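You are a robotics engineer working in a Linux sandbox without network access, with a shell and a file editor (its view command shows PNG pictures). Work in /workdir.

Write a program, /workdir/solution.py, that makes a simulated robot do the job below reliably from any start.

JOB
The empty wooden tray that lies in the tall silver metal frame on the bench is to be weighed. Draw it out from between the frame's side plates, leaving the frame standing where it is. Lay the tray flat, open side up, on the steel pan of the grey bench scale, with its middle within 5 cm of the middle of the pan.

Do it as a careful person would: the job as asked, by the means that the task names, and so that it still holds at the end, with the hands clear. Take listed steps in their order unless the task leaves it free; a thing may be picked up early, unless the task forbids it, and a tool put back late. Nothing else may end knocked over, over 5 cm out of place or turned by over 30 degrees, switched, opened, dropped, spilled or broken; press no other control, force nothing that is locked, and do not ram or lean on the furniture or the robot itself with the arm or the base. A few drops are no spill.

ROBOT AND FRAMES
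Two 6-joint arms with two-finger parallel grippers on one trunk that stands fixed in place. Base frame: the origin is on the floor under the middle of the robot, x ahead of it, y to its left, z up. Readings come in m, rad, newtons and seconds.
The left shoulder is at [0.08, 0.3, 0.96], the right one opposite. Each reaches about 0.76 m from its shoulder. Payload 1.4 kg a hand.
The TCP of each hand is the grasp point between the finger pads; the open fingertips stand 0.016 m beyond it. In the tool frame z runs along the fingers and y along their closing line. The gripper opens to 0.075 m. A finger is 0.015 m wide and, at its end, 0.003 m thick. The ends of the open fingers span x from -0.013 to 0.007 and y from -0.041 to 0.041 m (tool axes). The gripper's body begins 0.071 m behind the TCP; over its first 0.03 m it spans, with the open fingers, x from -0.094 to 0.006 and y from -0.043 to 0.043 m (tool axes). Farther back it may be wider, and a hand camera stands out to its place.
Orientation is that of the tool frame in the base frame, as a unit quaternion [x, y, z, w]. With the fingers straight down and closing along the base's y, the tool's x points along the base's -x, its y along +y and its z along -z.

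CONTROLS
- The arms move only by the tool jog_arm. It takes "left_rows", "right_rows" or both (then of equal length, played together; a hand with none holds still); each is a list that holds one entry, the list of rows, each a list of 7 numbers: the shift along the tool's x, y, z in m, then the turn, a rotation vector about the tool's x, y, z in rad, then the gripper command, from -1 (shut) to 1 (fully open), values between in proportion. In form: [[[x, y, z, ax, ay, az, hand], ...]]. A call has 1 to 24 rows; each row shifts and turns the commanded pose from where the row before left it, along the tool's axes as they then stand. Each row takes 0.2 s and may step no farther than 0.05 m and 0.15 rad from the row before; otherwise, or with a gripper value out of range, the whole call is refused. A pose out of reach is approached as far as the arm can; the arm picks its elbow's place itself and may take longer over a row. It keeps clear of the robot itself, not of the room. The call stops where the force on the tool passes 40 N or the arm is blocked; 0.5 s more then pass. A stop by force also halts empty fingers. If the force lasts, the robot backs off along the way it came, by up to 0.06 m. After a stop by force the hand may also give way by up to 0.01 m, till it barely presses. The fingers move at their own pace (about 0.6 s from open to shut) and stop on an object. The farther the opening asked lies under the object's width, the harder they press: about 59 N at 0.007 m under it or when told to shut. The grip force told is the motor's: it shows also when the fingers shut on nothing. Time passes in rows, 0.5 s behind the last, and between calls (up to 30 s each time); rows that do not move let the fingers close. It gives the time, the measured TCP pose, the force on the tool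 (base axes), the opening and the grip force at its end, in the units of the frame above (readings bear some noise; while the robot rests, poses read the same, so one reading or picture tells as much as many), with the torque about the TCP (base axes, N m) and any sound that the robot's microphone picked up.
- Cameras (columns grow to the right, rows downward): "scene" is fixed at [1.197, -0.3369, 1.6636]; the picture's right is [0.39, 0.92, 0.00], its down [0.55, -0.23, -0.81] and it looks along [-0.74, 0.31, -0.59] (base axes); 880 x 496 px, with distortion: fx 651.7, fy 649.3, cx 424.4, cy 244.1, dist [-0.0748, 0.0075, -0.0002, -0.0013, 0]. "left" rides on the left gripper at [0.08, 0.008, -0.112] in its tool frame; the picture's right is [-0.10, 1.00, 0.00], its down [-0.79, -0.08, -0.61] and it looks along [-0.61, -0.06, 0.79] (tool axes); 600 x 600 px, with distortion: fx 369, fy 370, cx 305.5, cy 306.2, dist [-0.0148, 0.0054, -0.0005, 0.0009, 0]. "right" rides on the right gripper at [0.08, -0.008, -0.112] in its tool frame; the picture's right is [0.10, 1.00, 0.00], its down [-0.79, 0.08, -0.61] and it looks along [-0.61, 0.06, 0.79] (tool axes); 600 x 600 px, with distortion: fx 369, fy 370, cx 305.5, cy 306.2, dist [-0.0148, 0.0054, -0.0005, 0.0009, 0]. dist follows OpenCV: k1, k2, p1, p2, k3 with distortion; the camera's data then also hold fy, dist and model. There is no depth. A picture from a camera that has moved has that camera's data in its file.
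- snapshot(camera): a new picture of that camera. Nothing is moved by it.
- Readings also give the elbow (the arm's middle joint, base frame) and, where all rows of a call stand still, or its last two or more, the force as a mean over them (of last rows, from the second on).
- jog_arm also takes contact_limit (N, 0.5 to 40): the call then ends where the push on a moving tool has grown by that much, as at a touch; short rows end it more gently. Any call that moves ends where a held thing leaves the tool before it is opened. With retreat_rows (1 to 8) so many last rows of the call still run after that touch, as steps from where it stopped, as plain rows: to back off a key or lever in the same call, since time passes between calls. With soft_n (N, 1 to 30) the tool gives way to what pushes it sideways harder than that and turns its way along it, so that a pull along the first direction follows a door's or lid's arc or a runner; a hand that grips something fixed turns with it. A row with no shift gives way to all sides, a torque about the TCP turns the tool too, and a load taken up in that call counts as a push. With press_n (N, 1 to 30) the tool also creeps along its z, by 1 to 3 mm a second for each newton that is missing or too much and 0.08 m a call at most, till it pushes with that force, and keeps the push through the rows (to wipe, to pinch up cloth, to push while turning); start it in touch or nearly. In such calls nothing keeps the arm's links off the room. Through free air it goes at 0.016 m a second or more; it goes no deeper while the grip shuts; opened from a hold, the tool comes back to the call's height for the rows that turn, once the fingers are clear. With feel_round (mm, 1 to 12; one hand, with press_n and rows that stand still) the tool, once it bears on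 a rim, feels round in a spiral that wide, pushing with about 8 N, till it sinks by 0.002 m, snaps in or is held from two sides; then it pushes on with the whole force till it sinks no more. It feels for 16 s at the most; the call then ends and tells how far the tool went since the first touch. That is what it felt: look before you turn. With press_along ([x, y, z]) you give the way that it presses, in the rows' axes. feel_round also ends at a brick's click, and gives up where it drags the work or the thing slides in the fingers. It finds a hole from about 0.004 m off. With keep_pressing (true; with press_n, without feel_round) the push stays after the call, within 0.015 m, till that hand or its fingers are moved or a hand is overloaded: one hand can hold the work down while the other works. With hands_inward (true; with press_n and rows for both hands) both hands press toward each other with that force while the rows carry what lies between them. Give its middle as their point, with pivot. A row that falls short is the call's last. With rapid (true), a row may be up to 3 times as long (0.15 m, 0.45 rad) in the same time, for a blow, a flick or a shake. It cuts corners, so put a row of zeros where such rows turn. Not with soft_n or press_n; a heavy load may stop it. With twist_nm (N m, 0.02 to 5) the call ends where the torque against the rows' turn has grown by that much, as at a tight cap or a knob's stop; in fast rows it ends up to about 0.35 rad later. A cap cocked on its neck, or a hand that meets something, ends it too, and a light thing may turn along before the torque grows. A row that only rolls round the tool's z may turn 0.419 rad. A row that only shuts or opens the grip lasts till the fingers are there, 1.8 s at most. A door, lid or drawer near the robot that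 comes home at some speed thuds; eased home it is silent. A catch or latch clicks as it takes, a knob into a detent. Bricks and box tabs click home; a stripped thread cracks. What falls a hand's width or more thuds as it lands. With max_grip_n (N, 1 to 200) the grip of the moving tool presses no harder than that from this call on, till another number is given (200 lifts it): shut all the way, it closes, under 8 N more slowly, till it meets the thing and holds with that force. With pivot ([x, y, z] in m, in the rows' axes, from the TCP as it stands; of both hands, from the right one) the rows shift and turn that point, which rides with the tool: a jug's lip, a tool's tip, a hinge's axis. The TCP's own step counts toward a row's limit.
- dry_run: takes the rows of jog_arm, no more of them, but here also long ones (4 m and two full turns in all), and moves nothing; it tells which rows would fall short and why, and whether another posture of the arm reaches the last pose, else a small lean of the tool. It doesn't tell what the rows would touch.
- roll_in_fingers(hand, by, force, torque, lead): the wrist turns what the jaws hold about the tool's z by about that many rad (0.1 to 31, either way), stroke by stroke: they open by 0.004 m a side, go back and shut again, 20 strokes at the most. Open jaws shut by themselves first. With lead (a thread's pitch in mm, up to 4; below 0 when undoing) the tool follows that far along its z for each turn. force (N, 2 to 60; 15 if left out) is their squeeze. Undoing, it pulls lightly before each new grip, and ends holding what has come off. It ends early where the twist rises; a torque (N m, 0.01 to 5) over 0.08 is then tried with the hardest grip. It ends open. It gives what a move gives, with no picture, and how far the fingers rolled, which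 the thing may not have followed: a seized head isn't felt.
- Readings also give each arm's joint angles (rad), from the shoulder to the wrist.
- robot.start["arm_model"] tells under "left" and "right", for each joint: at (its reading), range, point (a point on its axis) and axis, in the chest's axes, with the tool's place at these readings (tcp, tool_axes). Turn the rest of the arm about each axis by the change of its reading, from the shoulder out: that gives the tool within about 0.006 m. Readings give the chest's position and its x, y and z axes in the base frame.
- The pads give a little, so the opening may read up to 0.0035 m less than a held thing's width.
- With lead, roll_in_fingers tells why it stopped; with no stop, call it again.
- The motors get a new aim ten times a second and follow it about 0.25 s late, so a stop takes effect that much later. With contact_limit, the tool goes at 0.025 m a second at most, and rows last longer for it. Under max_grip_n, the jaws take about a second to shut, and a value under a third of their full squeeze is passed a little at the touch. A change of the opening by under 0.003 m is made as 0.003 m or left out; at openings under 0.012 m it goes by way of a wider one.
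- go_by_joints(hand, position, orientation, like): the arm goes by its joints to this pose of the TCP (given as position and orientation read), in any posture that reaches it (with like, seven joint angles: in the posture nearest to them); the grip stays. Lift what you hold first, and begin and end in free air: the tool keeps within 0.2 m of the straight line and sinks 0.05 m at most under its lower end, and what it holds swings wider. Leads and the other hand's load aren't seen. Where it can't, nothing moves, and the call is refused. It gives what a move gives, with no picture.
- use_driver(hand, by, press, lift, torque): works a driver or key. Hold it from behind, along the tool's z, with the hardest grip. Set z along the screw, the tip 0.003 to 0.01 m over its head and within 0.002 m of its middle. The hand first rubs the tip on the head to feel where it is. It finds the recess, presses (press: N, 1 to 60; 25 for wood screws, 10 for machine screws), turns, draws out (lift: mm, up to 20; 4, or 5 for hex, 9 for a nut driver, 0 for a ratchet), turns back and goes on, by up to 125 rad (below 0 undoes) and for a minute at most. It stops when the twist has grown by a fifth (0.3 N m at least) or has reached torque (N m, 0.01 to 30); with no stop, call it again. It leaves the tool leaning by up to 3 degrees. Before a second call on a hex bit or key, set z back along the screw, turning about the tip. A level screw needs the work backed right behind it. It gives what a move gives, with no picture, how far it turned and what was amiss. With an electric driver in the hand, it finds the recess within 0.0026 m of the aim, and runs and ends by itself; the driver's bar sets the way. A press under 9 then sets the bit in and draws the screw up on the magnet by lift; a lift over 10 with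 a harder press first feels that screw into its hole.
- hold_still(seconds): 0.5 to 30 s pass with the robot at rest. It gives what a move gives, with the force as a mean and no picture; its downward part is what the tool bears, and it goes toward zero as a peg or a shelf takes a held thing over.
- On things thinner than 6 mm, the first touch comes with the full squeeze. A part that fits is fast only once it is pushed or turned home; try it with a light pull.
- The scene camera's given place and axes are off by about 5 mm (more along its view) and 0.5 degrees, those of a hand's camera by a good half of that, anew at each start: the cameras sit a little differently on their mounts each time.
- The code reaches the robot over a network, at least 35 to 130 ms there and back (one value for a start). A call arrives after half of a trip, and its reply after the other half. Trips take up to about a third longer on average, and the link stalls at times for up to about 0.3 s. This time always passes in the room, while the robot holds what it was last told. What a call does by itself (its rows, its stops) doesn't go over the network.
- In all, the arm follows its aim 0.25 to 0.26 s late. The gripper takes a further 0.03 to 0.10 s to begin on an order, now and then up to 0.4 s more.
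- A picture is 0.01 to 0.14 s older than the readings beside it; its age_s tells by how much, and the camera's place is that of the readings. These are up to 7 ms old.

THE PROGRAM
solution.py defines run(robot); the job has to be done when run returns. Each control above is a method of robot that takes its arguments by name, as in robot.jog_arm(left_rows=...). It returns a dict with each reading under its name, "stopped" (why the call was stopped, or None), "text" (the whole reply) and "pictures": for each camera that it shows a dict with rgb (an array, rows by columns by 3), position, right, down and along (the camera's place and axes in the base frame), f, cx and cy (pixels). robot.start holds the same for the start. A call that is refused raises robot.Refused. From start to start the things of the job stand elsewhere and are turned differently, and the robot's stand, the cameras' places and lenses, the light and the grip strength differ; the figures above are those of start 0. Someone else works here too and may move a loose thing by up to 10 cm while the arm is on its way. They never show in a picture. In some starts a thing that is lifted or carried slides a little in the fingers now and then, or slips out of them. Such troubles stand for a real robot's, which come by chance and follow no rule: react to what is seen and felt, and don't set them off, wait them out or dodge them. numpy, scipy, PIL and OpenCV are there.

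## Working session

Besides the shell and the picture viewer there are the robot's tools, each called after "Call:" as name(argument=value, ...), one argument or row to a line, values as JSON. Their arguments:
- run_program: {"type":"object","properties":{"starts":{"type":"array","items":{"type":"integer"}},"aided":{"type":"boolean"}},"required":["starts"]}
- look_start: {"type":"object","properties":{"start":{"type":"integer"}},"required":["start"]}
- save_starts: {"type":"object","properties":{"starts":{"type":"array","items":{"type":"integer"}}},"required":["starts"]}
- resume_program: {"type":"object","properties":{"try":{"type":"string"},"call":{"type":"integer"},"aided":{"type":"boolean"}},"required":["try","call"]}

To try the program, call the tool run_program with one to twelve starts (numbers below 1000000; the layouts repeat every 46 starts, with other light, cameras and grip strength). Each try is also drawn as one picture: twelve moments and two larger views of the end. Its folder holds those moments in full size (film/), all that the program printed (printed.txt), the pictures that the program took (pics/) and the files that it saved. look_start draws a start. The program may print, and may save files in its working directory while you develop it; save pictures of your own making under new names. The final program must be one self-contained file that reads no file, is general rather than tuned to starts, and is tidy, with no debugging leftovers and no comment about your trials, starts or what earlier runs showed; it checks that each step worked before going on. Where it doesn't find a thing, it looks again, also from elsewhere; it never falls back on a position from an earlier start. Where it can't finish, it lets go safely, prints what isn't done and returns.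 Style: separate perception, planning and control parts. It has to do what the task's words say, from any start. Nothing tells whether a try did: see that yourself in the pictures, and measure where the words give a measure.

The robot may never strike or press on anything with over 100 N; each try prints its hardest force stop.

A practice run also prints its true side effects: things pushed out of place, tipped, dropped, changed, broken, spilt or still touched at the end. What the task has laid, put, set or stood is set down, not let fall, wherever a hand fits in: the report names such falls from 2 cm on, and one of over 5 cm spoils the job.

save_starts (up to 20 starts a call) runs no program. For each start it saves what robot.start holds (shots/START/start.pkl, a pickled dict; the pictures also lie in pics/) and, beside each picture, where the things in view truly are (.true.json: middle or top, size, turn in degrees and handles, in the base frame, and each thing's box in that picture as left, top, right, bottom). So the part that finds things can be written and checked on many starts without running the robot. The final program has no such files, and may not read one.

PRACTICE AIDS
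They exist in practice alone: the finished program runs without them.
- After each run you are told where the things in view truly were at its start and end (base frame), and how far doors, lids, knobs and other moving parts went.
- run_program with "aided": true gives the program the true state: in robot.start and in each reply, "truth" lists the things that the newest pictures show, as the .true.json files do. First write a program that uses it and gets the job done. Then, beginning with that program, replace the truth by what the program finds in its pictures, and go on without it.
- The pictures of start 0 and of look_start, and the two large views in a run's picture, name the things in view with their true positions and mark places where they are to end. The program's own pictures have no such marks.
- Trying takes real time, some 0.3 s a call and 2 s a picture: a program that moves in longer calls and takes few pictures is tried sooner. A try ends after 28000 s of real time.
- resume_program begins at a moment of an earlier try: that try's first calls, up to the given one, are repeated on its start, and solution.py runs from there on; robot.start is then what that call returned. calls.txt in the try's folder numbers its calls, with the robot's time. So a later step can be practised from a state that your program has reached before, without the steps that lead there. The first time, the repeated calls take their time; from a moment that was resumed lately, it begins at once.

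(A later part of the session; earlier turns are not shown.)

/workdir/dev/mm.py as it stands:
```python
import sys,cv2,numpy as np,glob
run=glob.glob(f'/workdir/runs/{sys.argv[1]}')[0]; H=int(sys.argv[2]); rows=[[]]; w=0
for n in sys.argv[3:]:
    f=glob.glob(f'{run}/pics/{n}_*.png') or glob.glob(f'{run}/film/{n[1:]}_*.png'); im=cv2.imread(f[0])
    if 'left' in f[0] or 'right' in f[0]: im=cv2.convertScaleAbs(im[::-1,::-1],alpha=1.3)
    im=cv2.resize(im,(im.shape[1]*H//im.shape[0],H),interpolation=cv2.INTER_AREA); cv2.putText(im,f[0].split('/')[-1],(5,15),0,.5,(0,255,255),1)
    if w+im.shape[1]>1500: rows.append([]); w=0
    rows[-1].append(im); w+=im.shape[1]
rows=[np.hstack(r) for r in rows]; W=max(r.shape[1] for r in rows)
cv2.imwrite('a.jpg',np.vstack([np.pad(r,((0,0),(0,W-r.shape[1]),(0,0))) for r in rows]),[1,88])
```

```bash
cd /workdir/runs; sed -n '/option/,$p' 018_start2/dbg.txt | cut -c1-200
```

```text
option 4.89 0.68 0.02 [('right', ([-0.1 , -0.07, 0.01, -0. , 0.96])), ('left', ([-0.05, 0.07, 0.01, -0. , 0.44]))] [-0.053 -0.053 0.013] 0.35
option 5.07 0.67 0.02 [('right', ([-0.1 , -0.07, 0.01, -0. , 0.96])), ('left', ([ 0. , 0.07, 0.01, -0. , 0.86]))] [-0.053 -0.053 0.013] 0.35
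option 5.15 0.66 0.02 [('left', ([-0.1 , 0.07, 0.01, -0. , 0.86])), ('right', ([-0.12, -0.05, 0.01, 1.57, 0.91]))] [-0.073 -0.076 0.013] -0.0
plan [('right', ([-0.097, -0.07 , 0.009, -0. , 0.96 ])), ('left', ([-0.052, 0.07 , 0.012, -0. , 0.436]))]
route 0.065
#12 t=42.2 r4 [ 0.276 -0.418 1.052 -0.656 0.577] F [ 2 -4 5] o 0.034 0
#13 t=43.7 r4 [ 0.302 -0.307 1.032 -0.44 0.703] F [ 1 -2 3] o 0.034 0
#14 t=45.1 r4 [ 0.325 -0.202 1.008 -0.224 0.835] F [-1 -2 0] o 0.034 0
#15 t=46.7 r4 [ 0.354 -0.098 0.98 -0.01 0.947] F [-2 -1 1] o 0.034 0
#16 snap scene tray [0.518, -0.03, 0.897] -90.0 0
tray fit [ 0.522 -0.024 0.896] 0.68 121 0.84
tray fit [0.531 0.196 0.999] 0.23 50 0.0
tray fit [ 0.52 -0.024 0.892] 0.78 146 0.84
#17 snap right tray [0.518, -0.03, 0.897] -90.0 0
sight 0.89 185 (([-159.5, -77.2, 73.3]), ([ -3.6, -53.5, -0.6]))
#18 t=53.3 r3 [ 0.403 -0.087 0.956 0.033 0.98 ] F [-3 -2 0] o 0.034 0
#19 t=54.2 r1 [ 0.407 -0.089 0.957 0.029 0.987] F [0 0 0] o 0.034 0
#20 snap right tray [0.518, -0.03, 0.897] -90.0 0
sight 0.97 213 (([-108.2, -65.9, 48.7]), ([ 1.2, -55.2, -0. ]))
#21 t=56.6 r5 [ 0.418 -0.095 0.917 0.018 0.982] F [1 3 2] o 0.034 0
#22 snap right tray [0.518, -0.03, 0.897] -90.0 0
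sight 0.88 67 (([-95.5, -73.2, 9.1]), ([ 0.3, -55. , -0.4]))
#23 t=58.9 r4 [ 0.418 -0.095 0.917 0.016 0.984] F [-1 0 1] o 0.0035 58
#24 t=60.1 r3 [ 0.393 -0.094 0.917 0.014 0.986] F [5 3 0] o 0.0035 58
#25 snap scene tray [0.495, -0.031, 0.898] -90.0 0
frame moved [0.1 0.1]
#26 t=62.9 r5 [ 0.345 -0.094 0.917 0.021 0.977] F [3 3 0] o 0.0035 58
#27 snap scene tray [0.447, -0.031, 0.897] -90.0 0
frame moved [-0.1 -0.3]
#28 t=65.6 r4 [ 0.305 -0.097 0.918 0.025 0.97 ] F [ 2 3 -1] o 0.0035 58
#29 snap scene tray [0.407, -0.034, 0.898] -89.0 1
frame moved [-0.3 -0.5]
#30 t=67.6 r1 [ 0.304 -0.097 0.917 0.021 0.972] F [3 2 0] o 0.0035 58
#31 t=68.5 r1 [ 0.303 -0.097 0.918 0.017 0.977] F [ 1 -2 -2] o 0.0035 58
route 0.046
#32 t=70.1 l5 [0.263 0.406 1.052 0.643 0.456] F [2 3 4] o 0.034 0
#33 t=71.7 l5 [0.268 0.284 1.032 0.431 0.433] F [1 1 2] o 0.034 0
#34 t=73.5 l5 [0.271 0.166 1.003 0.218 0.411] F [-2 3 -4] o 0.034 0
#35 t=75.1 l5 [0.288 0.047 0.991 0.002 0.436] F [ 2 -2 1] o 0.034 0
#36 snap left tray [0.406, -0.034, 0.898] -90.0 1
sight 0.76 161 (([-122.4, 67. , 95.4]), ([ -1.8, -28.4, 0.9]))
#37 t=77.2 l4 [ 0.343 0.05 0.943 -0.011 0.38 ] F [-3 2 -2] o 0.034 0
#38 snap left tray [0.405, -0.034, 0.898] -90.0 1
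sight 0.87 159 (([-68.6, 71.6, 50.7]), ([ 1. , -24.7, -0.7]))
#39 t=79.5 l5 [0.363 0.043 0.91 0.002 0.399] F [-1 0 2] o 0.034 0
#40 t=80.3 l1 [ 0.359 0.048 0.901 -0.005 0.38 ] F [-1 -2 1] o 0.034 0
#41 snap left tray [0.405, -0.034, 0.898] -89.0 1
sight 0.86 142 (([-52.4, 71.8, 7.8]), ([ -0.4, -24.5, -0.1]))
#42 t=82.6 l4 [ 0.359 0.049 0.901 -0.002 0.38 ] F [-1 0 0] o 0.0035 58
#43 t=84.0 l4 [ 0.334 0.048 0.9 -0.009 0.388] F [ 3 -2 0] o 0.0035 59 r4 [ 0.276 -0.095 0.917 0.013 0.979] F [ 4 3 -3] o 0.0035 58
#44 snap scene tray [0.381, -0.034, 0.898] -90.0 2
frame moved [-0.3 -0.1]
#45 t=86.4 l4 [0.295 0.05 0.902 0.005 0.378] F [ 2 -2 -1] o 0.0035 58 r4 [ 0.238 -0.094 0.917 0.027 0.962] F [ 3 2 -1] o 0.0035 59
#46 snap scene tray [0.342, -0.032, 0.898] -89.0 1
frame moved [-0.4 -0.1]
#47 t=88.8 l4 [0.265 0.052 0.905 0.012 0.399] F [ 4 -4 1] o 0.0035 58 r4 [ 0.206 -0.094 0.917 0.031 0.977] F [ 2 -1 -3] o 0.0035 58
#48 snap scene tray [0.312, -0.031, 0.901] -89.0 1
frame moved [-0.4 -0.2]
#49 t=90.5 l1 [0.263 0.052 0.906 0.028 0.395] F [ 0 1 -1] o 0.0035 58 r1 [ 0.207 -0.095 0.919 0.041 0.977] F [-1 1 -5] o 0.0035 58
#50 t=91.9 l4 [0.261 0.052 0.934 0.029 0.387] F [ 1 1 -3] o 0.0035 58 r4 [ 0.206 -0.096 0.952 0.044 0.974] F [ 1 0 -3] o 0.0035 58
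#51 t=92.8 l1 [0.263 0.054 0.939 0.016 0.387] F [ 0 -3 -1] o 0.0035 58 r1 [ 0.208 -0.094 0.956 0.029 0.993] F [ 2 -1 -2] o 0.0035 58
landing [0.525 0.251 0.998] 0.35 ['right'] 0.019
#52 t=96.6 l3 [ 0.223 0.045 0.954 -0.047 0.374] F [ 0 3 -3] o 0.0035 58 r3 [ 0.158 -0.102 0.967 -0.037 0.97 ] F [ 4 -5 -5] o 0.0035 58
load [ 0.267 -0.034 0.947] [ 0.8 0.7 -3.2] aim [ 0.267 -0.032 0.949]
#53 snap scene tray [0.264, -0.042, 0.947] -92.0 1
#54 t=100.1 l10 [0.21 0.208 1.036 0.267 0.404] F [-2 -2 -3] o 0.0035 57 r10 [0.196 0.056 1.055 0.283 1.036] F [ 2 -6 -7] o 0.0035 58
load [0.276 0.151 1.034] [-1.9 -1.3 15.9] aim [0.278 0.152 1.031]
#55 snap scene tray [0.273, 0.142, 1.03] -74.0 2
#56 t=103.3 l9 [0.354 0.262 1.04 0.274 0.397] F [-5 0 -6] o 0.0035 58 r9 [0.349 0.114 1.057 0.294 1.066] F [-3 -5 -5] o 0.0035 58
load [0.424 0.211 1.039] [-0.7 -1.5 18.8] aim [0.429 0.208 1.038]
#57 snap scene tray [0.421, 0.204, 1.033] -74.0 2
#58 t=105.9 l5 [0.438 0.292 1.048 0.29 0.383] F [-5 0 -4] o 0.0035 58 r5 [0.436 0.145 1.061 0.312 1.057] F [ -7 -10 -7] o 0.0035 58
load [0.508 0.243 1.043] [ 0.5 -0.7 20.1] aim [0.507 0.242 1.038]
#59 snap scene tray [0.506, 0.237, 1.037] -73.0 3
#60 t=108.2 r4 [0.436 0.145 1.066 0.312 1.06 ] F [-4 -3 -3] o 0.0335 0
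#61 t=109.8 r5 [0.432 0.143 1.113 0.314 1.062] F [-5 -8 -6] o 0.0335 0
#62 t=110.6 r1 [0.432 0.143 1.113 0.317 1.064] F [-1 -1 0] o 0.0335 0
route 0.03
#63 t=113.1 r5 [0.347 0.052 1.09 0.222 1.046] F [2 6 4] o 0.0335 0
#64 t=114.7 r5 [ 0.332 -0.071 1.074 -0.113 1.035] F [2 6 4] o 0.0335 0
#65 t=116.5 r6 [ 0.318 -0.239 1.074 -0.486 1.005] F [0 3 1] o 0.0335 0
#66 t=119.3 r10 [ 0.244 -0.522 1.068 -0.875 0.435] F [-1 5 -4] o 0.0335 0
landing [0.569 0.304 0.998] 0.0 [] 0.039
#67 t=121.2 l2 [0.453 0.318 1.041 0.225 0.372] F [-7 -1 -7] o 0.0035 58
load [0.515 0.257 1.033] [ 0.9 1.4 12.9] aim [0.517 0.255 1.038]
#68 snap scene tray [0.517, 0.261, 1.029] -76.0 3
#69 t=123.0 l2 [0.47 0.334 1.044 0.15 0.392] F [-5 -1 -5] o 0.0035 58
load [0.528 0.269 1.04 ] [-0.1 0. 8.5] aim [0.528 0.268 1.038]
#70 snap scene tray [0.53, 0.273, 1.035] -81.0 2
#71 t=124.8 l2 [0.49 0.351 1.045 0.08 0.396] F [-8 -1 -7] o 0.0035 58
load [0.543 0.281 1.041] [ 0.1 -0.3 4.6] aim [0.54 0.281 1.038]
#72 snap scene tray [0.544, 0.286, 1.036] -85.0 3
#73 t=126.7 l2 [ 0.505 0.369 1.044 -0.004 0.389] F [-11 -3 -8] o 0.0035 58
load [0.553 0.295 1.039] [ 0.2 -0.1 -0.2] aim [0.552 0.295 1.038]
#74 snap scene tray [0.554, 0.301, 1.032] -90.0 3
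#75 t=128.2 l1 [ 0.505 0.369 1.041 -0.005 0.389] F [-6 -2 -4] o 0.0035 58
#76 t=129.5 l3 [ 0.516 0.376 1.024 -0.001 0.374] F [2 0 1] o 0.0035 58
#77 t=130.6 l2 [ 0.519 0.377 1.016 -0.001 0.38 ] F [1 0 0] o 0.0035 58
#78 t=131.6 l2 [ 0.524 0.377 1.008 -0.003 0.392] F [8 1 3] o 0.0035 58
#79 t=132.8 l3 [0.525 0.377 1.004 0. 0.405] F [10 2 5] o 0.0035 58
#80 t=133.8 l2 [0.527 0.376 1. 0.001 0.415] F [8 2 4] o 0.0035 58
#81 t=135.0 l3 [0.526 0.376 0.998 0.002 0.423] F [5 2 6] o 0.0035 58
#82 t=136.3 l3 [0.526 0.376 0.998 0.001 0.438] F [4 2 8] o 0.0035 58
borne [ 0. 7.6 15.5 19.3 23.7 25.3 26.1]
#83 t=137.3 l2 [0.527 0.376 1.001 0.002 0.429] F [-8 -2 -4] o 0.0035 58
#84 t=138.9 l4 [0.526 0.376 1.002 0.002 0.429] F [-6 -1 -3] o 0.0335 0
#85 t=140.3 l4 [0.526 0.376 1.002 0. 0.429] F [-5 -1 -2] o 0.0335 0
#86 t=142.2 l5 [0.522 0.375 1.047 0.003 0.429] F [-9 -1 -5] o 0.0335 0
route 0.025
#87 t=144.2 l3 [0.461 0.397 1.071 0.139 0.559] F [ 0 0 -3] o 0.0335 0
#88 t=145.5 l3 [0.406 0.429 1.075 0.256 0.596] F [6 1 4] o 0.0335 0
#89 t=146.9 l4 [0.317 0.487 1.065 0.569 0.567] F [0 0 0] o 0.0335 0
#90 t=148.1 l3 [0.243 0.522 1.071 0.869 0.434] F [-1 -4 -6] o 0.0335 0
#91 snap scene tray [0.576, 0.308, 0.993] -89.0 2
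tray fit [ 0.476 -0.05 0.897] 0.21 21 0.0
tray fit [0.586 0.313 0.997] 0.86 142 0.8
tray fit [0.418 0.364 0.894] 0.2 20 0.0
tray from pan 0.01 0.008 0.013
Done: the tray lies on the pan.
```

View /workdir/runs/018_start2/film.png

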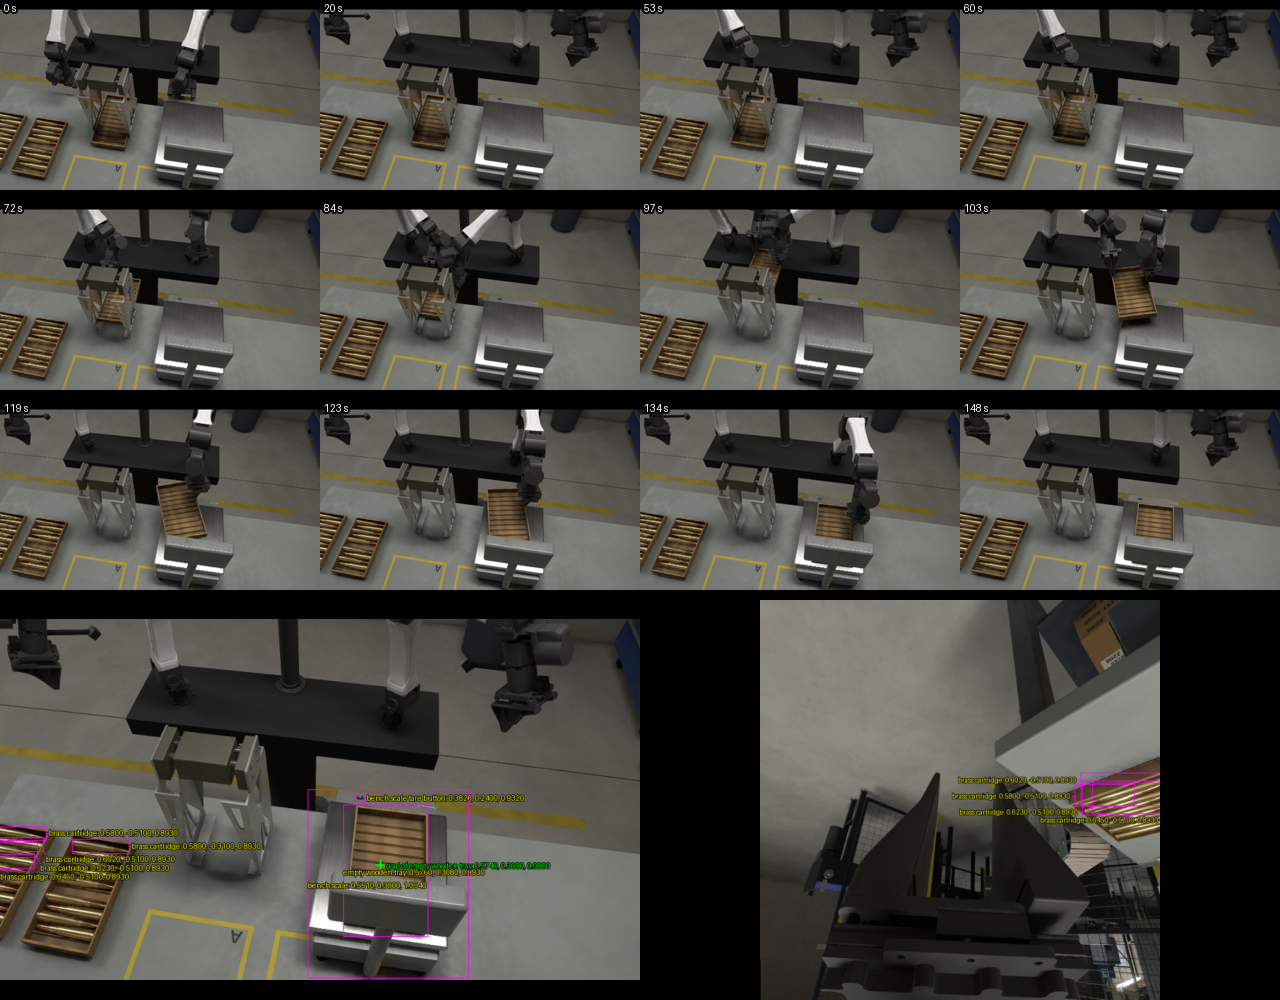

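Call:
run_program(
  starts=[4,1,19,32,10,11,15,8,9,0],
  aided=true,
)

```text
start 4: the program ran to its end; ended at 152 s after 93 calls; force stops 0; side effects: none; picture: runs/019_start4/film.png
truly, at the start (base frame, m): empty wooden tray middle [0.517, 0.07, 0.897], turned -90.0 degrees; bench scale tare button middle [0.381, 0.34, 0.932], slid to -0.0 (shut 0.0, open 0.002); brass cartridge middle [0.579, -0.41, 0.893], turned 3.0 degrees; brass cartridge middle [0.601, -0.41, 0.893], turned 3.0 degrees; brass cartridge middle [0.622, -0.41, 0.893], turned 3.0 degrees; right bench drawer middle [0.549, -0.1, 0.752], slid to 0.0 (shut 0.0, open 0.36); brass cartridge middle [0.644, -0.41, 0.893], turned 3.0 degrees; bench scale middle [0.55, 0.4, 1.054], turned -90.0 degrees; brass cartridge middle [0.665, -0.41, 0.893], turned 3.0 degrees; part-filled wooden tray middle [0.687, -0.21, 0.893], turned -90.0 degrees; full wooden tray middle [0.687, -0.41, 0.893], turned -90.0 degrees
truly, at the end (base frame, m): empty wooden tray middle [0.568, 0.387, 0.993], turned -90.0 degrees; bench scale tare button middle [0.381, 0.34, 0.932], slid to -0.0 (shut 0.0, open 0.002); bench scale middle [0.55, 0.4, 1.054], turned -90.0 degrees; brass cartridge middle [0.579, -0.41, 0.893], turned 3.0 degrees; brass cartridge middle [0.601, -0.41, 0.893], turned 3.0 degrees; brass cartridge middle [0.622, -0.41, 0.893], turned 3.0 degrees
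truly, parts that move: bench scale tare button slides from 0 (shut) to 2 (open) mm: -0 at the start, -0 to -0 on the way, -0 at the end; right bench drawer slides from 0 (shut) to 360 (open) mm: 0 at the start, 0 to 0 on the way, 0 at the end
Done: the tray lies on the pan.

start 1: the program ran to its end; ended at 138 s after 85 calls; force stops 0; side effects: none; picture: runs/019_start1/film.png
truly, at the start (base frame, m): empty wooden tray middle [0.63, -0.241, 0.897], turned -90.0 degrees; bench scale pan top [0.69, 0.089, 0.985], turned -90.0 degrees; right bench drawer middle [0.499, -0.45, 0.752], slid to 0.0 (shut 0.0, open 0.36); left bench drawer middle [0.499, 0.45, 0.752], slid to 0.0 (shut 0.0, open 0.36); bench scale tare button middle [0.496, 0.029, 0.944], slid to -0.0 (shut 0.0, open 0.002); metal frame middle [0.63, -0.241, 1.045], turned -90.0 degrees; bench scale middle [0.67, 0.089, 1.06], turned -90.0 degrees
truly, at the end (base frame, m): empty wooden tray middle [0.69, 0.12, 0.998], turned -79.0 degrees; bench scale pan top [0.69, 0.089, 0.985], turned -90.0 degrees; right bench drawer middle [0.499, -0.45, 0.752], slid to 0.0 (shut 0.0, open 0.36)
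truly, parts that move: right bench drawer slides from 0 (shut) to 360 (open) mm: 0 at the start, 0 to 0 on the way, 0 at the end; left bench drawer slides from 0 (shut) to 360 (open) mm: 0 at the start, 0 to 0 on the way, 0 at the end; bench scale tare button slides from 0 (shut) to 2 (open) mm: -0 at the start, -0 to -0 on the way, -0 at the end
Done: the tray lies on the pan.

start 19: the program ran to its end; ended at 156 s after 92 calls; force stops 0; side effects: none; picture: runs/019_start19/film.png
truly, at the start (base frame, m): empty wooden tray middle [0.494, 0.12, 0.897], turned -90.0 degrees; bench scale pan top [0.554, 0.45, 0.985], turned -90.0 degrees; bench scale tare button middle [0.36, 0.39, 0.944], slid to -0.0 (shut 0.0, open 0.002); brass cartridge middle [0.556, -0.36, 0.893], turned 3.0 degrees; brass cartridge middle [0.578, -0.36, 0.893], turned 3.0 degrees; brass cartridge middle [0.556, -0.16, 0.893], turned 3.0 degrees; brass cartridge middle [0.599, -0.36, 0.893], turned 3.0 degrees; brass cartridge middle [0.578, -0.16, 0.893], turned 3.0 degrees; brass cartridge middle [0.621, -0.36, 0.893], turned 3.0 degrees; brass cartridge middle [0.599, -0.16, 0.893], turned 3.0 degrees; bench scale middle [0.534, 0.45, 1.06], turned -90.0 degrees; brass cartridge middle [0.642, -0.36, 0.893], turned 3.0 degrees; right bench drawer middle [0.499, -0.05, 0.752], slid to 0.0 (shut 0.0, open 0.36); brass cartridge middle [0.621, -0.16, 0.893], turned 3.0 degrees; brass cartridge middle [0.642, -0.16, 0.893], turned 3.0 degrees; brass cartridge middle [0.664, -0.36, 0.893], turned 3.0 degrees
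truly, at the end (base frame, m): empty wooden tray middle [0.554, 0.446, 0.998], turned -89.0 degrees; bench scale pan top [0.554, 0.45, 0.985], turned -90.0 degrees; bench scale middle [0.534, 0.45, 1.06], turned -90.0 degrees; brass cartridge middle [0.556, -0.36, 0.893], turned 3.0 degrees; brass cartridge middle [0.578, -0.36, 0.893], turned 3.0 degrees; brass cartridge middle [0.599, -0.36, 0.893], turned 3.0 degrees; brass cartridge middle [0.621, -0.36, 0.893], turned 3.0 degrees
truly, parts that move: bench scale tare button slides from 0 (shut) to 2 (open) mm: -0 at the start, -0 to -0 on the way, -0 at the end; right bench drawer slides from 0 (shut) to 360 (open) mm: 0 at the start, 0 to 0 on the way, 0 at the end
Done: the tray lies on the pan.

start 32: the program ran to its end; ended at 158 s after 94 calls; force stops 0; side effects: none; picture: runs/019_start32/film.png
truly, at the start (base frame, m): empty wooden tray middle [0.658, -0.03, 0.897], turned -90.0 degrees; bench scale tare button middle [0.524, 0.24, 0.944], slid to -0.0 (shut 0.0, open 0.002); right bench drawer middle [0.649, -0.2, 0.752], slid to 0.0 (shut 0.0, open 0.36); brass cartridge middle [0.72, -0.31, 0.893], turned 3.0 degrees; bench scale middle [0.698, 0.3, 1.06], turned -90.0 degrees; brass cartridge middle [0.742, -0.31, 0.893], turned 3.0 degrees; brass cartridge middle [0.763, -0.31, 0.893], turned 3.0 degrees; brass cartridge middle [0.785, -0.31, 0.893], turned 3.0 degrees; brass cartridge middle [0.742, -0.51, 0.893], turned 3.0 degrees; brass cartridge middle [0.72, -0.51, 0.893], turned 3.0 degrees; brass cartridge middle [0.806, -0.31, 0.893], turned 3.0 degrees; part-filled wooden tray middle [0.828, -0.31, 0.893], turned -90.0 degrees; brass cartridge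 middle [0.763, -0.51, 0.893], turned 3.0 degrees; brass cartridge middle [0.785, -0.51, 0.893], turned 3.0 degrees; metal frame middle [0.658, -0.03, 1.045], turned -90.0 degrees
truly, at the end (base frame, m): empty wooden tray middle [0.724, 0.302, 0.998], turned -90.0 degrees; bench scale tare button middle [0.524, 0.24, 0.944], slid to -0.0 (shut 0.0, open 0.002)
truly, parts that move: bench scale tare button slides from 0 (shut) to 2 (open) mm: -0 at the start, -0 to -0 on the way, -0 at the end; right bench drawer slides from 0 (shut) to 360 (open) mm: 0 at the start, 0 to 0 on the way, 0 at the end; left bench drawer slides from 0 (shut) to 360 (open) mm: 0 at the start, 0 to 0 on the way, 0 at the end
Done: the tray lies on the pan.

start 10: the program ran to its end; ended at 168 s after 91 calls; force stops 0; side effects: none; picture: runs/019_start10/film.png
truly, at the start (base frame, m): empty wooden tray middle [0.46, -0.08, 0.897], turned -90.0 degrees; bench scale pan top [0.516, 0.25, 0.979], turned -90.0 degrees; right bench drawer middle [0.499, -0.25, 0.752], slid to 0.0 (shut 0.0, open 0.36); bench scale tare button middle [0.324, 0.19, 0.931], slid to -0.0 (shut 0.0, open 0.002); bench scale middle [0.493, 0.25, 1.054], turned -90.0 degrees; metal frame middle [0.46, -0.08, 1.045], turned -90.0 degrees; brass cartridge middle [0.587, -0.56, 0.893], turned 3.0 degrees; brass cartridge middle [0.63, -0.56, 0.893], turned 3.0 degrees; full wooden tray middle [0.63, -0.56, 0.893], turned -90.0 degrees; left bench drawer middle [0.499, 0.65, 0.752], slid to 0.0 (shut 0.0, open 0.36); brass cartridge middle [0.673, -0.56, 0.893], turned 3.0 degrees; brass cartridge middle [0.652, -0.56, 0.893], turned 3.0 degrees
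truly, at the end (base frame, m): empty wooden tray middle [0.494, 0.25, 0.992], turned -61.0 degrees; bench scale pan top [0.516, 0.25, 0.979], turned -90.0 degrees; brass cartridge middle [0.522, -0.56, 0.893], turned 3.0 degrees; brass cartridge middle [0.544, -0.56, 0.893], turned 3.0 degrees; bench scale tare button middle [0.324, 0.19, 0.931], slid to -0.0 (shut 0.0, open 0.002); brass cartridge middle [0.522, -0.36, 0.893], turned 3.0 degrees; brass cartridge middle [0.565, -0.56, 0.893], turned 3.0 degrees; brass cartridge middle [0.587, -0.56, 0.893], turned 3.0 degrees; bench scale middle [0.493, 0.25, 1.054], turned -90.0 degrees; brass cartridge middle [0.544, -0.36, 0.893], turned 3.0 degrees; brass cartridge middle [0.565, -0.36, 0.893], turned 3.0 degrees; brass cartridge middle [0.608, -0.56, 0.893], turned 3.0 degrees; brass cartridge middle [0.63, -0.56, 0.893], turned 3.0 degrees; left bench drawer middle [0.499, 0.65, 0.752], slid to 0.0 (shut 0.0, open 0.36); full wooden tray middle [0.63, -0.56, 0.893], turned -90.0 degrees; brass cartridge middle [0.608, -0.36, 0.893], turned 3.0 degrees
truly, parts that move: right bench drawer slides from 0 (shut) to 360 (open) mm: 0 at the start, 0 to 0 on the way, 0 at the end; bench scale tare button slides from 0 (shut) to 2 (open) mm: -0 at the start, -0 to -0 on the way, -0 at the end; left bench drawer slides from 0 (shut) to 360 (open) mm: 0 at the start, 0 to 0 on the way, 0 at the end
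Setback: the frame, the scale or the tray is not to be found.
Setback: the frame, the scale or the tray is not to be found.
Setback: the frame, the scale or the tray is not to be found.
Setback: the frame, the scale or the tray is not to be found.
Setback: the frame, the scale or the tray is not to be found.
Not done: the tray does not lie on the middle of the pan.

start 11: the program ran to its end; ended at 154 s after 92 calls; force stops 0; side effects: none; picture: runs/019_start11/film.png
truly, at the start (base frame, m): empty wooden tray middle [0.479, -0.13, 0.897], turned -90.0 degrees; bench scale pan top [0.539, 0.2, 0.985], turned -90.0 degrees; bench scale tare button middle [0.345, 0.14, 0.944], slid to -0.0 (shut 0.0, open 0.002); bench scale middle [0.519, 0.2, 1.06], turned -90.0 degrees; brass cartridge middle [0.541, -0.41, 0.893], turned 3.0 degrees; brass cartridge middle [0.563, -0.41, 0.893], turned 3.0 degrees; brass cartridge middle [0.563, -0.61, 0.893], turned 3.0 degrees; brass cartridge middle [0.584, -0.41, 0.893], turned 3.0 degrees; right bench drawer middle [0.449, -0.3, 0.752], slid to 0.0 (shut 0.0, open 0.36); brass cartridge middle [0.606, -0.41, 0.893], turned 3.0 degrees; brass cartridge middle [0.627, -0.41, 0.893], turned 3.0 degrees; metal frame middle [0.479, -0.13, 1.045], turned -90.0 degrees; left bench drawer middle [0.449, 0.6, 0.752], slid to 0.0 (shut 0.0, open 0.36); part-filled wooden tray middle [0.649, -0.41, 0.893], turned -90.0 degrees
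truly, at the end (base frame, m): empty wooden tray middle [0.547, 0.199, 0.998], turned -91.0 degrees; bench scale pan top [0.539, 0.2, 0.985], turned -90.0 degrees; brass cartridge middle [0.541, -0.61, 0.893], turned 3.0 degrees; brass cartridge middle [0.541, -0.41, 0.893], turned 3.0 degrees; brass cartridge middle [0.563, -0.61, 0.893], turned 3.0 degrees; left bench drawer middle [0.449, 0.6, 0.752], slid to 0.0 (shut 0.0, open 0.36); brass cartridge middle [0.563, -0.41, 0.893], turned 3.0 degrees; brass cartridge middle [0.584, -0.61, 0.893], turned 3.0 degrees; brass cartridge middle [0.584, -0.41, 0.893], turned 3.0 degrees; brass cartridge middle [0.606, -0.61, 0.893], turned 3.0 degrees; bench scale tare button middle [0.345, 0.14, 0.944], slid to -0.0 (shut 0.0, open 0.002); brass cartridge middle [0.606, -0.41, 0.893], turned 3.0 degrees; brass cartridge middle [0.627, -0.61, 0.893], turned 3.0 degrees; brass cartridge middle [0.627, -0.41, 0.893], turned 3.0 degrees; right bench drawer middle [0.449, -0.3, 0.752], slid to 0.0 (shut 0.0, open 0.36)
truly, parts that move: bench scale tare button slides from 0 (shut) to 2 (open) mm: -0 at the start, -0 to -0 on the way, -0 at the end; right bench drawer slides from 0 (shut) to 360 (open) mm: 0 at the start, 0 to 0 on the way, 0 at the end; left bench drawer slides from 0 (shut) to 360 (open) mm: 0 at the start, 0 to 0 on the way, 0 at the end
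Done: the tray lies on the pan.

start 15: the program ran to its end; ended at 149 s after 82 calls; force stops 0; side effects: empty tray was dropped, not set down; picture: runs/019_start15/film.png
truly, at the start (base frame, m): empty wooden tray middle [0.605, -0.18, 0.897], turned -90.0 degrees; bench scale pan top [0.665, 0.15, 0.985], turned -90.0 degrees; right bench drawer middle [0.599, -0.35, 0.752], slid to 0.0 (shut 0.0, open 0.36); bench scale tare button middle [0.471, 0.09, 0.944], slid to -0.0 (shut 0.0, open 0.002); brass cartridge middle [0.667, -0.46, 0.893], turned 3.0 degrees; brass cartridge middle [0.689, -0.46, 0.893], turned 3.0 degrees; metal frame middle [0.605, -0.18, 1.045], turned -90.0 degrees; brass cartridge middle [0.71, -0.46, 0.893], turned 3.0 degrees; brass cartridge middle [0.732, -0.46, 0.893], turned 3.0 degrees; bench scale middle [0.645, 0.15, 1.06], turned -90.0 degrees; brass cartridge middle [0.753, -0.46, 0.893], turned 3.0 degrees; left bench drawer middle [0.599, 0.55, 0.752], slid to 0.0 (shut 0.0, open 0.36); part-filled wooden tray middle [0.775, -0.46, 0.893], turned -90.0 degrees; brass cartridge middle [0.797, -0.46, 0.893], turned 3.0 degrees
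truly, at the end (base frame, m): empty wooden tray middle [0.337, -0.239, 0.013], turned -93.0 degrees; bench scale pan top [0.665, 0.15, 0.985], turned -90.0 degrees
truly, parts that move: right bench drawer slides from 0 (shut) to 360 (open) mm: 0 at the start, 0 to 0 on the way, 0 at the end; bench scale tare button slides from 0 (shut) to 2 (open) mm: -0 at the start, -0 to -0 on the way, -0 at the end; left bench drawer slides from 0 (shut) to 360 (open) mm: 0 at the start, 0 to 0 on the way, 0 at the end
Setback: the tray slipped out of the right hand.
Setback: the frame, the scale or the tray is not to be found.
Setback: the frame, the scale or the tray is not to be found.
Setback: the frame, the scale or the tray is not to be found.
Setback: the frame, the scale or the tray is not to be found.
Setback: the frame, the scale or the tray is not to be found.
Not done: the tray does not lie on the middle of the pan.

start 8: the program ran to its end; ended at 157 s after 99 calls; force stops 0; side effects: none; picture: runs/019_start8/film.png
truly, at the start (base frame, m): empty wooden tray middle [0.555, -0.18, 0.897], turned -90.0 degrees; bench scale pan top [0.615, 0.15, 0.985], turned -90.0 degrees; right bench drawer middle [0.499, -0.35, 0.752], slid to 0.0 (shut 0.0, open 0.36); left bench drawer middle [0.499, 0.55, 0.752], slid to 0.0 (shut 0.0, open 0.36); bench scale middle [0.595, 0.15, 1.06], turned -90.0 degrees; brass cartridge middle [0.617, -0.46, 0.893], turned 3.0 degrees; brass cartridge middle [0.639, -0.46, 0.893], turned 3.0 degrees; metal frame middle [0.555, -0.18, 1.045], turned -90.0 degrees; brass cartridge middle [0.66, -0.46, 0.893], turned 3.0 degrees; brass cartridge middle [0.682, -0.46, 0.893], turned 3.0 degrees; brass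 cartridge middle [0.703, -0.46, 0.893], turned 3.0 degrees; part-filled wooden tray middle [0.725, -0.46, 0.893], turned -90.0 degrees
truly, at the end (base frame, m): empty wooden tray middle [0.61, 0.144, 0.998], turned -90.0 degrees; bench scale pan top [0.615, 0.15, 0.985], turned -90.0 degrees; brass cartridge middle [0.617, -0.46, 0.893], turned 3.0 degrees; brass cartridge middle [0.639, -0.46, 0.893], turned 3.0 degrees; brass cartridge middle [0.617, -0.66, 0.893], turned 3.0 degrees; right bench drawer middle [0.499, -0.35, 0.752], slid to 0.0 (shut 0.0, open 0.36); brass cartridge middle [0.639, -0.66, 0.893], turned 3.0 degrees
truly, parts that move: right bench drawer slides from 0 (shut) to 360 (open) mm: 0 at the start, 0 to 0 on the way, 0 at the end; left bench drawer slides from 0 (shut) to 360 (open) mm: 0 at the start, 0 to 0 on the way, 0 at the end
Done: the tray lies on the pan.

start 9: the program ran to its end; ended at 154 s after 96 calls; force stops 0; side effects: none; picture: runs/019_start9/film.png
truly, at the start (base frame, m): empty wooden tray middle [0.675, -0.13, 0.897], turned -90.0 degrees; bench scale pan top [0.735, 0.2, 0.985], turned -90.0 degrees; right bench drawer middle [0.499, -0.3, 0.752], slid to 0.0 (shut 0.0, open 0.36); bench scale tare button middle [0.541, 0.14, 0.944], slid to -0.0 (shut 0.0, open 0.002); left bench drawer middle [0.499, 0.6, 0.752], slid to 0.0 (shut 0.0, open 0.36); bench scale middle [0.715, 0.2, 1.06], turned -90.0 degrees; brass cartridge middle [0.737, -0.41, 0.893], turned 3.0 degrees
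truly, at the end (base frame, m): empty wooden tray middle [0.713, 0.184, 0.998], turned -37.0 degrees; bench scale pan top [0.735, 0.2, 0.985], turned -90.0 degrees
truly, parts that move: right bench drawer slides from 0 (shut) to 360 (open) mm: 0 at the start, 0 to 0 on the way, 0 at the end; bench scale tare button slides from 0 (shut) to 2 (open) mm: -0 at the start, -0 to -0 on the way, -0 at the end; left bench drawer slides from 0 (shut) to 360 (open) mm: 0 at the start, 0 to 0 on the way, 0 at the end
Done: the tray lies on the pan.

start 0: the program ran to its end; ended at 160 s after 89 calls; force stops 0; side effects: none; picture: runs/019_start0/film.png
truly, at the start (base frame, m): empty wooden tray middle [0.507, 0.07, 0.897], turned -90.0 degrees; bench scale pan top [0.567, 0.4, 0.985], turned -90.0 degrees; bench scale tare button middle [0.373, 0.34, 0.944], slid to -0.0 (shut 0.0, open 0.002); bench scale middle [0.547, 0.4, 1.06], turned -90.0 degrees; metal frame middle [0.507, 0.07, 1.045], turned -90.0 degrees; brass cartridge middle [0.569, -0.41, 0.893], turned 3.0 degrees; brass cartridge middle [0.591, -0.41, 0.893], turned 3.0 degrees; brass cartridge middle [0.612, -0.41, 0.893], turned 3.0 degrees; brass cartridge middle [0.634, -0.41, 0.893], turned 3.0 degrees; brass cartridge middle [0.569, -0.21, 0.893], turned 3.0 degrees; brass cartridge middle [0.655, -0.41, 0.893], turned 3.0 degrees
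truly, at the end (base frame, m): empty wooden tray middle [0.567, 0.391, 0.998], turned -88.0 degrees; bench scale pan top [0.567, 0.4, 0.985], turned -90.0 degrees; bench scale tare button middle [0.373, 0.34, 0.944], slid to -0.0 (shut 0.0, open 0.002); bench scale middle [0.547, 0.4, 1.06], turned -90.0 degrees; brass cartridge middle [0.569, -0.41, 0.893], turned 3.0 degrees; brass cartridge middle [0.591, -0.41, 0.893], turned 3.0 degrees; brass cartridge middle [0.612, -0.41, 0.893], turned 3.0 degrees
truly, parts that move: bench scale tare button slides from 0 (shut) to 2 (open) mm: -0 at the start, -0 to -0 on the way, -0 at the end; right bench drawer slides from 0 (shut) to 360 (open) mm: 0 at the start, 0 to 0 on the way, 0 at the end
Done: the tray lies on the pan.
```

```bash
cd /workdir/runs; sed -n '/^plan/,$p' 019_start15/dbg.txt | cut -c1-250 | sed -n '1p;26,75p'; echo; tail -n 12 019_start10/dbg.txt; echo; tail -n 42 019_start1/dbg.txt | cut -c1-200 | grep -v "^#.*[lr][0-9]* .*o 0.03"
```

```text
plan [('right', ([-0.097, -0.07 , 0.009, -0. , 0.96 ])), ('left', ([ 0. , 0.07 , 0.01 , -0. , 0.908]))]
#28 snap scene tray [0.535, -0.185, 0.898] -89.0 0
frame moved [ 0.4 -0.1]
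#29 t=65.5 r4 [ 0.411 -0.254 0.915 0.024 0.965] F [ 6 0 -1] o 0.0035 54
#30 snap scene tray [0.497, -0.185, 0.899] -90.0 1
frame moved [-0.1 0.3]
#31 t=67.5 r1 [ 0.411 -0.256 0.915 0.025 0.968] F [4 2 0] o 0.0035 54
#32 t=68.3 r1 [ 0.41 -0.255 0.915 0.023 0.968] F [1 1 0] o 0.0035 54
route 0.054
#33 t=70.1 l6 [0.292 0.366 1.053 0.658 0.562] F [ 0 2 -1] o 0.0335 0
#34 t=71.9 l6 [0.332 0.207 1.029 0.439 0.666] F [-1 4 -2] o 0.0335 0
#35 t=73.8 l6 [0.379 0.047 1.01 0.217 0.791] F [-4 6 -3] o 0.0335 0
#36 t=75.6 l6 [ 0.426 -0.113 0.992 -0.002 0.907] F [-1 4 0] o 0.0335 0
#37 snap left tray [0.496, -0.185, 0.898] -90.0 0
sight 0.72 156 (([-92.2, 76.5, 86.5]), ([ 4.3, -53. , -4.3]))
#38 t=78.0 l5 [ 0.503 -0.12 0.953 0.033 0.898] F [-8 10 -3] o 0.0335 0
#39 t=78.8 l1 [ 0.507 -0.121 0.952 0.034 0.892] F [-6 7 -2] o 0.0335 0
#40 snap left tray [0.496, -0.185, 0.898] -90.0 0
sight 0.75 133 (([-10.2, 67.7, 44.5]), ([ -0.7, -52.4, 0. ]))
#41 t=81.0 l4 [ 0.515 -0.12 0.922 0.035 0.883] F [-7 8 1] o 0.0335 0
#42 t=81.8 l1 [ 0.515 -0.12 0.921 0.032 0.881] F [-1 -2 4] o 0.0335 0
#43 snap left tray [0.496, -0.185, 0.898] -90.0 0
sight 0.69 104 (([-2.1, 68.5, 12.8]), ([ -0.1, -52.4, -0.1]))
#44 t=84.2 l4 [ 0.515 -0.12 0.921 0.034 0.878] F [-3 2 3] o 0.0035 54
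#45 t=85.5 l4 [ 0.49 -0.12 0.92 0.035 0.885] F [ 4 -5 6] o 0.0035 54 r4 [ 0.384 -0.254 0.914 0.031 0.974] F [ 8 1 -3] o 0.0035 54
#46 snap scene tray [0.471, -0.185, 0.898] -90.0 1
frame moved [-0. -0.1]
#47 t=88.1 l4 [ 0.449 -0.122 0.92 0.044 0.881] F [ 4 -9 5] o 0.0035 54 r4 [ 0.345 -0.255 0.915 0.043 0.974] F [10 2 -4] o 0.0038 54
#48 snap scene tray [0.431, -0.186, 0.898] -89.0 1
frame moved [ 0.1 -0.1]
#49 t=90.8 l4 [ 0.415 -0.126 0.916 0.039 0.869] F [-4 5 -1] o 0.0035 54 r4 [ 0.311 -0.258 0.914 0.038 0.962] F [ 6 1 -2] o 0.0038 54
#50 snap scene tray [0.397, -0.19, 0.895] -90.0 1
frame moved [ 0.2 -0.2]
#51 t=92.8 l1 [ 0.415 -0.123 0.917 0.041 0.869] F [-1 1 0] o 0.0035 54 r1 [ 0.311 -0.255 0.912 0.04 0.962] F [ 1 0 -3] o 0.0038 54
#52 t=93.6 l1 [ 0.416 -0.121 0.92 0.049 0.877] F [ 2 -6 1] o 0.0035 55 r1 [ 0.313 -0.255 0.914 0.045 0.971] F [ 2 3 -1] o 0.0038 54
#53 t=95.4 l4 [ 0.413 -0.104 0.938 0.052 0.867] F [-1 0 -1] o 0.0035 54 r4 [ 0.321 -0.249 0.958 0.066 1.034] F [0 0 0] o 0.0 37 stopped in row 4 (right hand): the held thing left the tool; the commanded pose is now the measured one
#54 t=96.6 l3 [ 0.412 -0.103 0.933 0.052 0.863] F [0 0 0] o 0.0035 54
#55 t=97.8 l3 [ 0.414 -0.106 0.929 0.053 0.873] F [ 2 -6 2] o 0.0035 54
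#56 t=99.0 l3 [ 0.415 -0.108 0.926 0.054 0.88 ] F [-1 0 1] o 0.0035 54
#57 t=100.2 l3 [ 0.416 -0.111 0.923 0.055 0.889] F [ 0 -2 3] o 0.0035 54
#58 t=101.4 l3 [ 0.418 -0.113 0.92 0.058 0.896] F [ 0 -1 2] o 0.0035 54
#59 t=102.6 l3 [ 0.419 -0.115 0.916 0.061 0.902] F [0 0 3] o 0.0035 54
#60 t=103.8 l3 [ 0.42 -0.117 0.914 0.063 0.912] F [ 0 -2 4] o 0.0035 54
#61 t=105.0 l3 [ 0.423 -0.118 0.913 0.065 0.933] F [ 0 -3 6] o 0.0035 54
borne [ 0. 5.8 9. 11.9 15.3 18.3 21.9 24.5 25.1]
#62 t=106.4 l4 [ 0.419 -0.111 0.921 0.071 0.905] F [-4 7 -1] o 0.0035 54
#63 t=108.0 l4 [ 0.411 -0.109 0.914 0.049 0.864] F [-3 4 0] o 0.0335 0 ['heard: thud']
#64 t=109.6 r4 [ 0.321 -0.249 0.958 0.069 1.035] F [0 0 0] o 0.034 0
#65 t=111.2 r5 [ 0.318 -0.249 0.999 0.07 1.03 ] F [ 1 -2 -3] o 0.034 0
#66 t=112.0 r1 [ 0.318 -0.249 1.004 0.07 1.032] F [ 0 0 -2] o 0.034 0
#67 t=113.4 l4 [ 0.412 -0.109 0.915 0.051 0.867] F [-2 2 1] o 0.0335 0

#83 t=152.9 l1 [ 0.36 0.216 1.062 -1.119 0.949] F [-4 -1 -3] o 0.0335 0
route 0.029
#84 t=155.6 r4 [0.338 0.099 1.077 0.213 1.165] F [ 2 1 -1] o 0.0335 0
#85 t=157.7 r8 [ 0.318 -0.133 1.09 -0.134 0.967] F [1 3 4] o 0.0335 0
#86 t=159.7 r7 [ 0.298 -0.339 1.084 -0.367 0.684] F [-1 1 -1] o 0.0335 0
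#87 t=161.7 r7 [ 0.247 -0.521 1.072 -0.866 0.43 ] F [-4 5 -6] o 0.0335 0
route 0.043
#88 t=163.4 l5 [ 0.333 0.291 1.066 -0.631 0.828] F [ 0 -2 -1] o 0.0335 0
#89 t=165.0 l5 [ 0.304 0.371 1.062 -0.125 0.682] F [ 0 -2 -2] o 0.0335 0
#90 t=166.6 l5 [0.274 0.446 1.07 0.379 0.572] F [0 1 0] o 0.0335 0
#91 t=168.2 l5 [0.243 0.522 1.071 0.868 0.433] F [-2 -3 -5] o 0.0335 0
Not done: the tray does not lie on the middle of the pan.

#55 t=96.1 l10 [ 0.318 -0.079 1.059 -0.872 0.795] F [ 3 -8 4] o 0.0055 50 r10 [ 0.412 -0.159 1.078 0.687 0.95 ] F [-4 -2 -4] o 0.0032 50
load [ 0.434 -0.045 1.06 ] [-3.8 -1.8 41.4] aim [ 0.442 -0.045 1.06 ]
#56 snap scene tray [0.435, -0.048, 1.045] -49.0 3
#57 t=99.4 l9 [ 0.429 0.043 1.088 -1.222 0.752] F [-8 1 -8] o 0.0053 50 r9 [ 0.497 -0.065 1.097 0.34 0.954] F [ 0 -1 -2] o 0.0032 51
load [0.554 0.035 1.084] [ 0.9 0.2 22.7] aim [0.558 0.029 1.079]
#58 snap scene tray [0.557, 0.033, 1.066] -69.0 3
#59 t=101.8 l7 [ 0.495 0.091 1.048 -1.351 0.733] F [ 9 -4 2] o 0.0053 50 r7 [ 0.554 -0.025 1.073 0.192 0.969] F [-10 -6 -6] o 0.0032 50 ['left hand out of reach, approached as far as the arm can: row 
load [0.621 0.068 1.052] [-5.5 -1.8 16.6] aim [0.652 0.075 1.038]
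#60 snap scene tray [0.628, 0.063, 1.043] -77.0 3
#61 t=103.6 l4 [ 0.502 0.088 1.053 -1.359 0.766] F [-3 -1 -5] o 0.0053 50 r4 [ 0.554 -0.027 1.058 0.163 0.926] F [-5 -2 -3] o 0.0032 50 ['left hand out of reach, approached as far as the arm can: row 
#62 t=104.8 l7 [ 0.516 0.1 1.046 -1.363 0.765] F [ 7 -1 1] o 0.0053 50 r7 [ 0.569 -0.014 1.051 0.153 0.936] F [-6 -4 -2] o 0.0032 50 ['left hand out of reach, approached as far as the arm can: row 3 (
#63 t=105.8 l2 [ 0.519 0.098 1.044 -1.366 0.78 ] F [1 1 0] o 0.0053 50 r2 [ 0.569 -0.014 1.04 0.15 0.922] F [2 2 2] o 0.0032 50
#64 t=106.8 l2 [ 0.517 0.102 1.029 -1.362 0.752] F [ 4 -1 0] o 0.0053 50 r2 [ 0.572 -0.012 1.035 0.154 0.933] F [2 2 2] o 0.0032 50
#65 t=107.8 l2 [ 0.519 0.102 1.023 -1.363 0.756] F [ 9 -1 3] o 0.0053 51 r2 [ 0.574 -0.012 1.03 0.151 0.945] F [8 6 4] o 0.0032 50
#66 t=108.8 l2 [ 0.519 0.102 1.021 -1.367 0.765] F [ 8 -1 4] o 0.0053 51 r2 [ 0.574 -0.012 1.03 0.154 0.956] F [3 3 5] o 0.0032 49
#67 t=109.7 l2 [ 0.519 0.103 1.019 -1.363 0.775] F [9 0 6] o 0.0053 50 r2 [ 0.574 -0.011 1.029 0.153 0.965] F [3 4 6] o 0.0032 50
#68 t=110.7 l2 [ 0.52 0.103 1.016 -1.363 0.785] F [2 1 3] o 0.0055 50 r2 [ 0.575 -0.012 1.028 0.15 0.978] F [2 3 8] o 0.0032 50
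borne [ 0. 6.4 16.6 22.3 23.4 24.8 26.6]
#69 t=111.7 l2 [ 0.52 0.102 1.018 -1.364 0.776] F [-10 2 -8] o 0.0053 50 r2 [ 0.575 -0.012 1.029 0.152 0.971] F [-9 -5 -3] o 0.0032 50
route 0.035
route 0.02
#85 snap scene tray [0.69, 0.12, 0.998] -79.0 0
tray fit [ 0.566 -0.254 0.898] 0.11 17 0.0
tray fit [0.678 0.105 0.998] 0.65 144 0.91
tray fit [ 0.622 -0.014 0.894] 0.1 2 0.0
tray from pan -0.002 0.029 0.013
Done: the tray lies on the pan.
```

```bash
cd /workdir/runs; grep -h -o "\['[a-z]* hand out.*" 019_*/dbg.txt | cut -c1-420; grep -c "out of reach" 019_*/dbg.txt; sed -n '/^#69 /,/^#85/p' 019_start1/dbg.txt | cut -c1-150; grep -E "^(plan|landing)" 019_start1/dbg.txt;  cd ../dev; ls ../runs/019_start10/pics | tail -n 4; python3 mm.py 019_start10 496 $(ls ../runs/019_start10/pics | tail -n 1 | cut -c1-3)
```

```text
['left hand out of reach, approached as far as the arm can: row 5 (row 5: joint 4 at its end (1 is at the shoulder); short by 0.008 m and 0.017 rad)']
['left hand out of reach, approached as far as the arm can: row 1 (row 1: joint 4 at its end (1 is at the shoulder); short by 0.009 m and 0.035 rad)']
['left hand out of reach, approached as far as the arm can: row 3 (row 3: joint 4 at its end (1 is at the shoulder); short by 0.01 m and 0.017 rad)']
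['left hand out of reach, approached as far as the arm can: row 5 (row 5: joint 4 at its end (1 is at the shoulder); short by 0.01 m and 0.0 rad)']
['left hand out of reach, approached as far as the arm can: row 2 (row 2: joint 4 at its end (1 is at the shoulder); short by 0.01 m and 0.0 rad)']
['right hand out of reach, approached as far as the arm can: row 4 (row 4: the arm is stretched; short by 0.007 m and 0.0 rad)']
['right hand out of reach, approached as far as the arm can: row 1 (row 1: the arm is stretched; short by 0.007 m and 0.0 rad)']
019_start0/dbg.txt:0
019_start1/dbg.txt:5
019_start10/dbg.txt:0
019_start11/dbg.txt:1
019_start15/dbg.txt:0
019_start19/dbg.txt:0
019_start32/dbg.txt:2
019_start4/dbg.txt:0
019_start8/dbg.txt:2
019_start9/dbg.txt:2
#69 t=111.7 l2 [ 0.52 0.102 1.018 -1.364 0.776] F [-10 2 -8] o 0.0053 50 r2 [ 0.575 -0.012 1.029 0.152 0.971] F [-9 -5 -3] o 0.0032 50
#70 t=113.3 l4 [ 0.518 0.102 1.02 -1.367 0.773] F [-4 1 -3] o 0.0334 0 r4 [ 0.578 -0.013 1.029 0.138 0.976] F [-5 -2 -2] o 0.0342 0
#71 t=114.7 r4 [ 0.578 -0.013 1.029 0.138 0.976] F [-4 -2 -2] o 0.0342 0
#72 t=116.3 r5 [ 0.575 -0.017 1.075 0.131 0.978] F [-9 -6 -5] o 0.0342 0
#73 t=117.0 r1 [ 0.575 -0.015 1.075 0.132 0.978] F [-5 -4 -4] o 0.0342 0
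#74 t=118.5 l4 [ 0.518 0.102 1.02 -1.37 0.772] F [-4 0 -3] o 0.0334 0
#75 t=120.0 l5 [ 0.512 0.104 1.051 -1.373 0.764] F [ 6 -2 2] o 0.0334 0 ['left hand out of reach, approached as far as the arm can: row 5 (row 5: join
#76 t=121.1 l2 [ 0.514 0.104 1.055 -1.37 0.775] F [ 6 -2 2] o 0.0334 0 ['left hand out of reach, approached as far as the arm can: row 2 (row 2: joint
route 0.035
#77 t=123.6 r4 [ 0.517 -0.088 1.076 -0.078 0.989] F [7 4 5] o 0.0342 0
#78 t=125.7 r7 [ 0.426 -0.252 1.074 -0.286 0.691] F [-1 1 -2] o 0.0342 0
#79 t=127.7 r7 [ 0.329 -0.408 1.07 -0.618 0.59 ] F [5 0 4] o 0.0342 0
#80 t=129.3 r5 [ 0.244 -0.522 1.068 -0.87 0.436] F [-2 4 -4] o 0.0342 0
route 0.02
#81 t=132.2 l5 [ 0.454 0.163 1.117 -0.859 0.972] F [ 6 -1 4] o 0.0334 0
#82 t=133.8 l5 [ 0.403 0.258 1.106 -0.351 0.697] F [-4 0 -6] o 0.0334 0
#83 t=135.4 l5 [0.34 0.371 1.089 0.169 0.601] F [ 3 -1 2] o 0.0334 0
#84 t=137.4 l7 [0.241 0.521 1.069 0.869 0.432] F [-2 -3 -4] o 0.0334 0
#85 snap scene tray [0.69, 0.12, 0.998] -79.0 0
plan [('right', ([-0.1 , -0.07 , 0.01 , -0. , 0.908])), ('left', ([-0.122, 0.05 , 0.01 , -1.571, 0.855]))]
landing [0.672 0.077 0.998] 0.18 [] 0.019
073_scene.json
073_scene.png
075_scene.json
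075_scene.png
```

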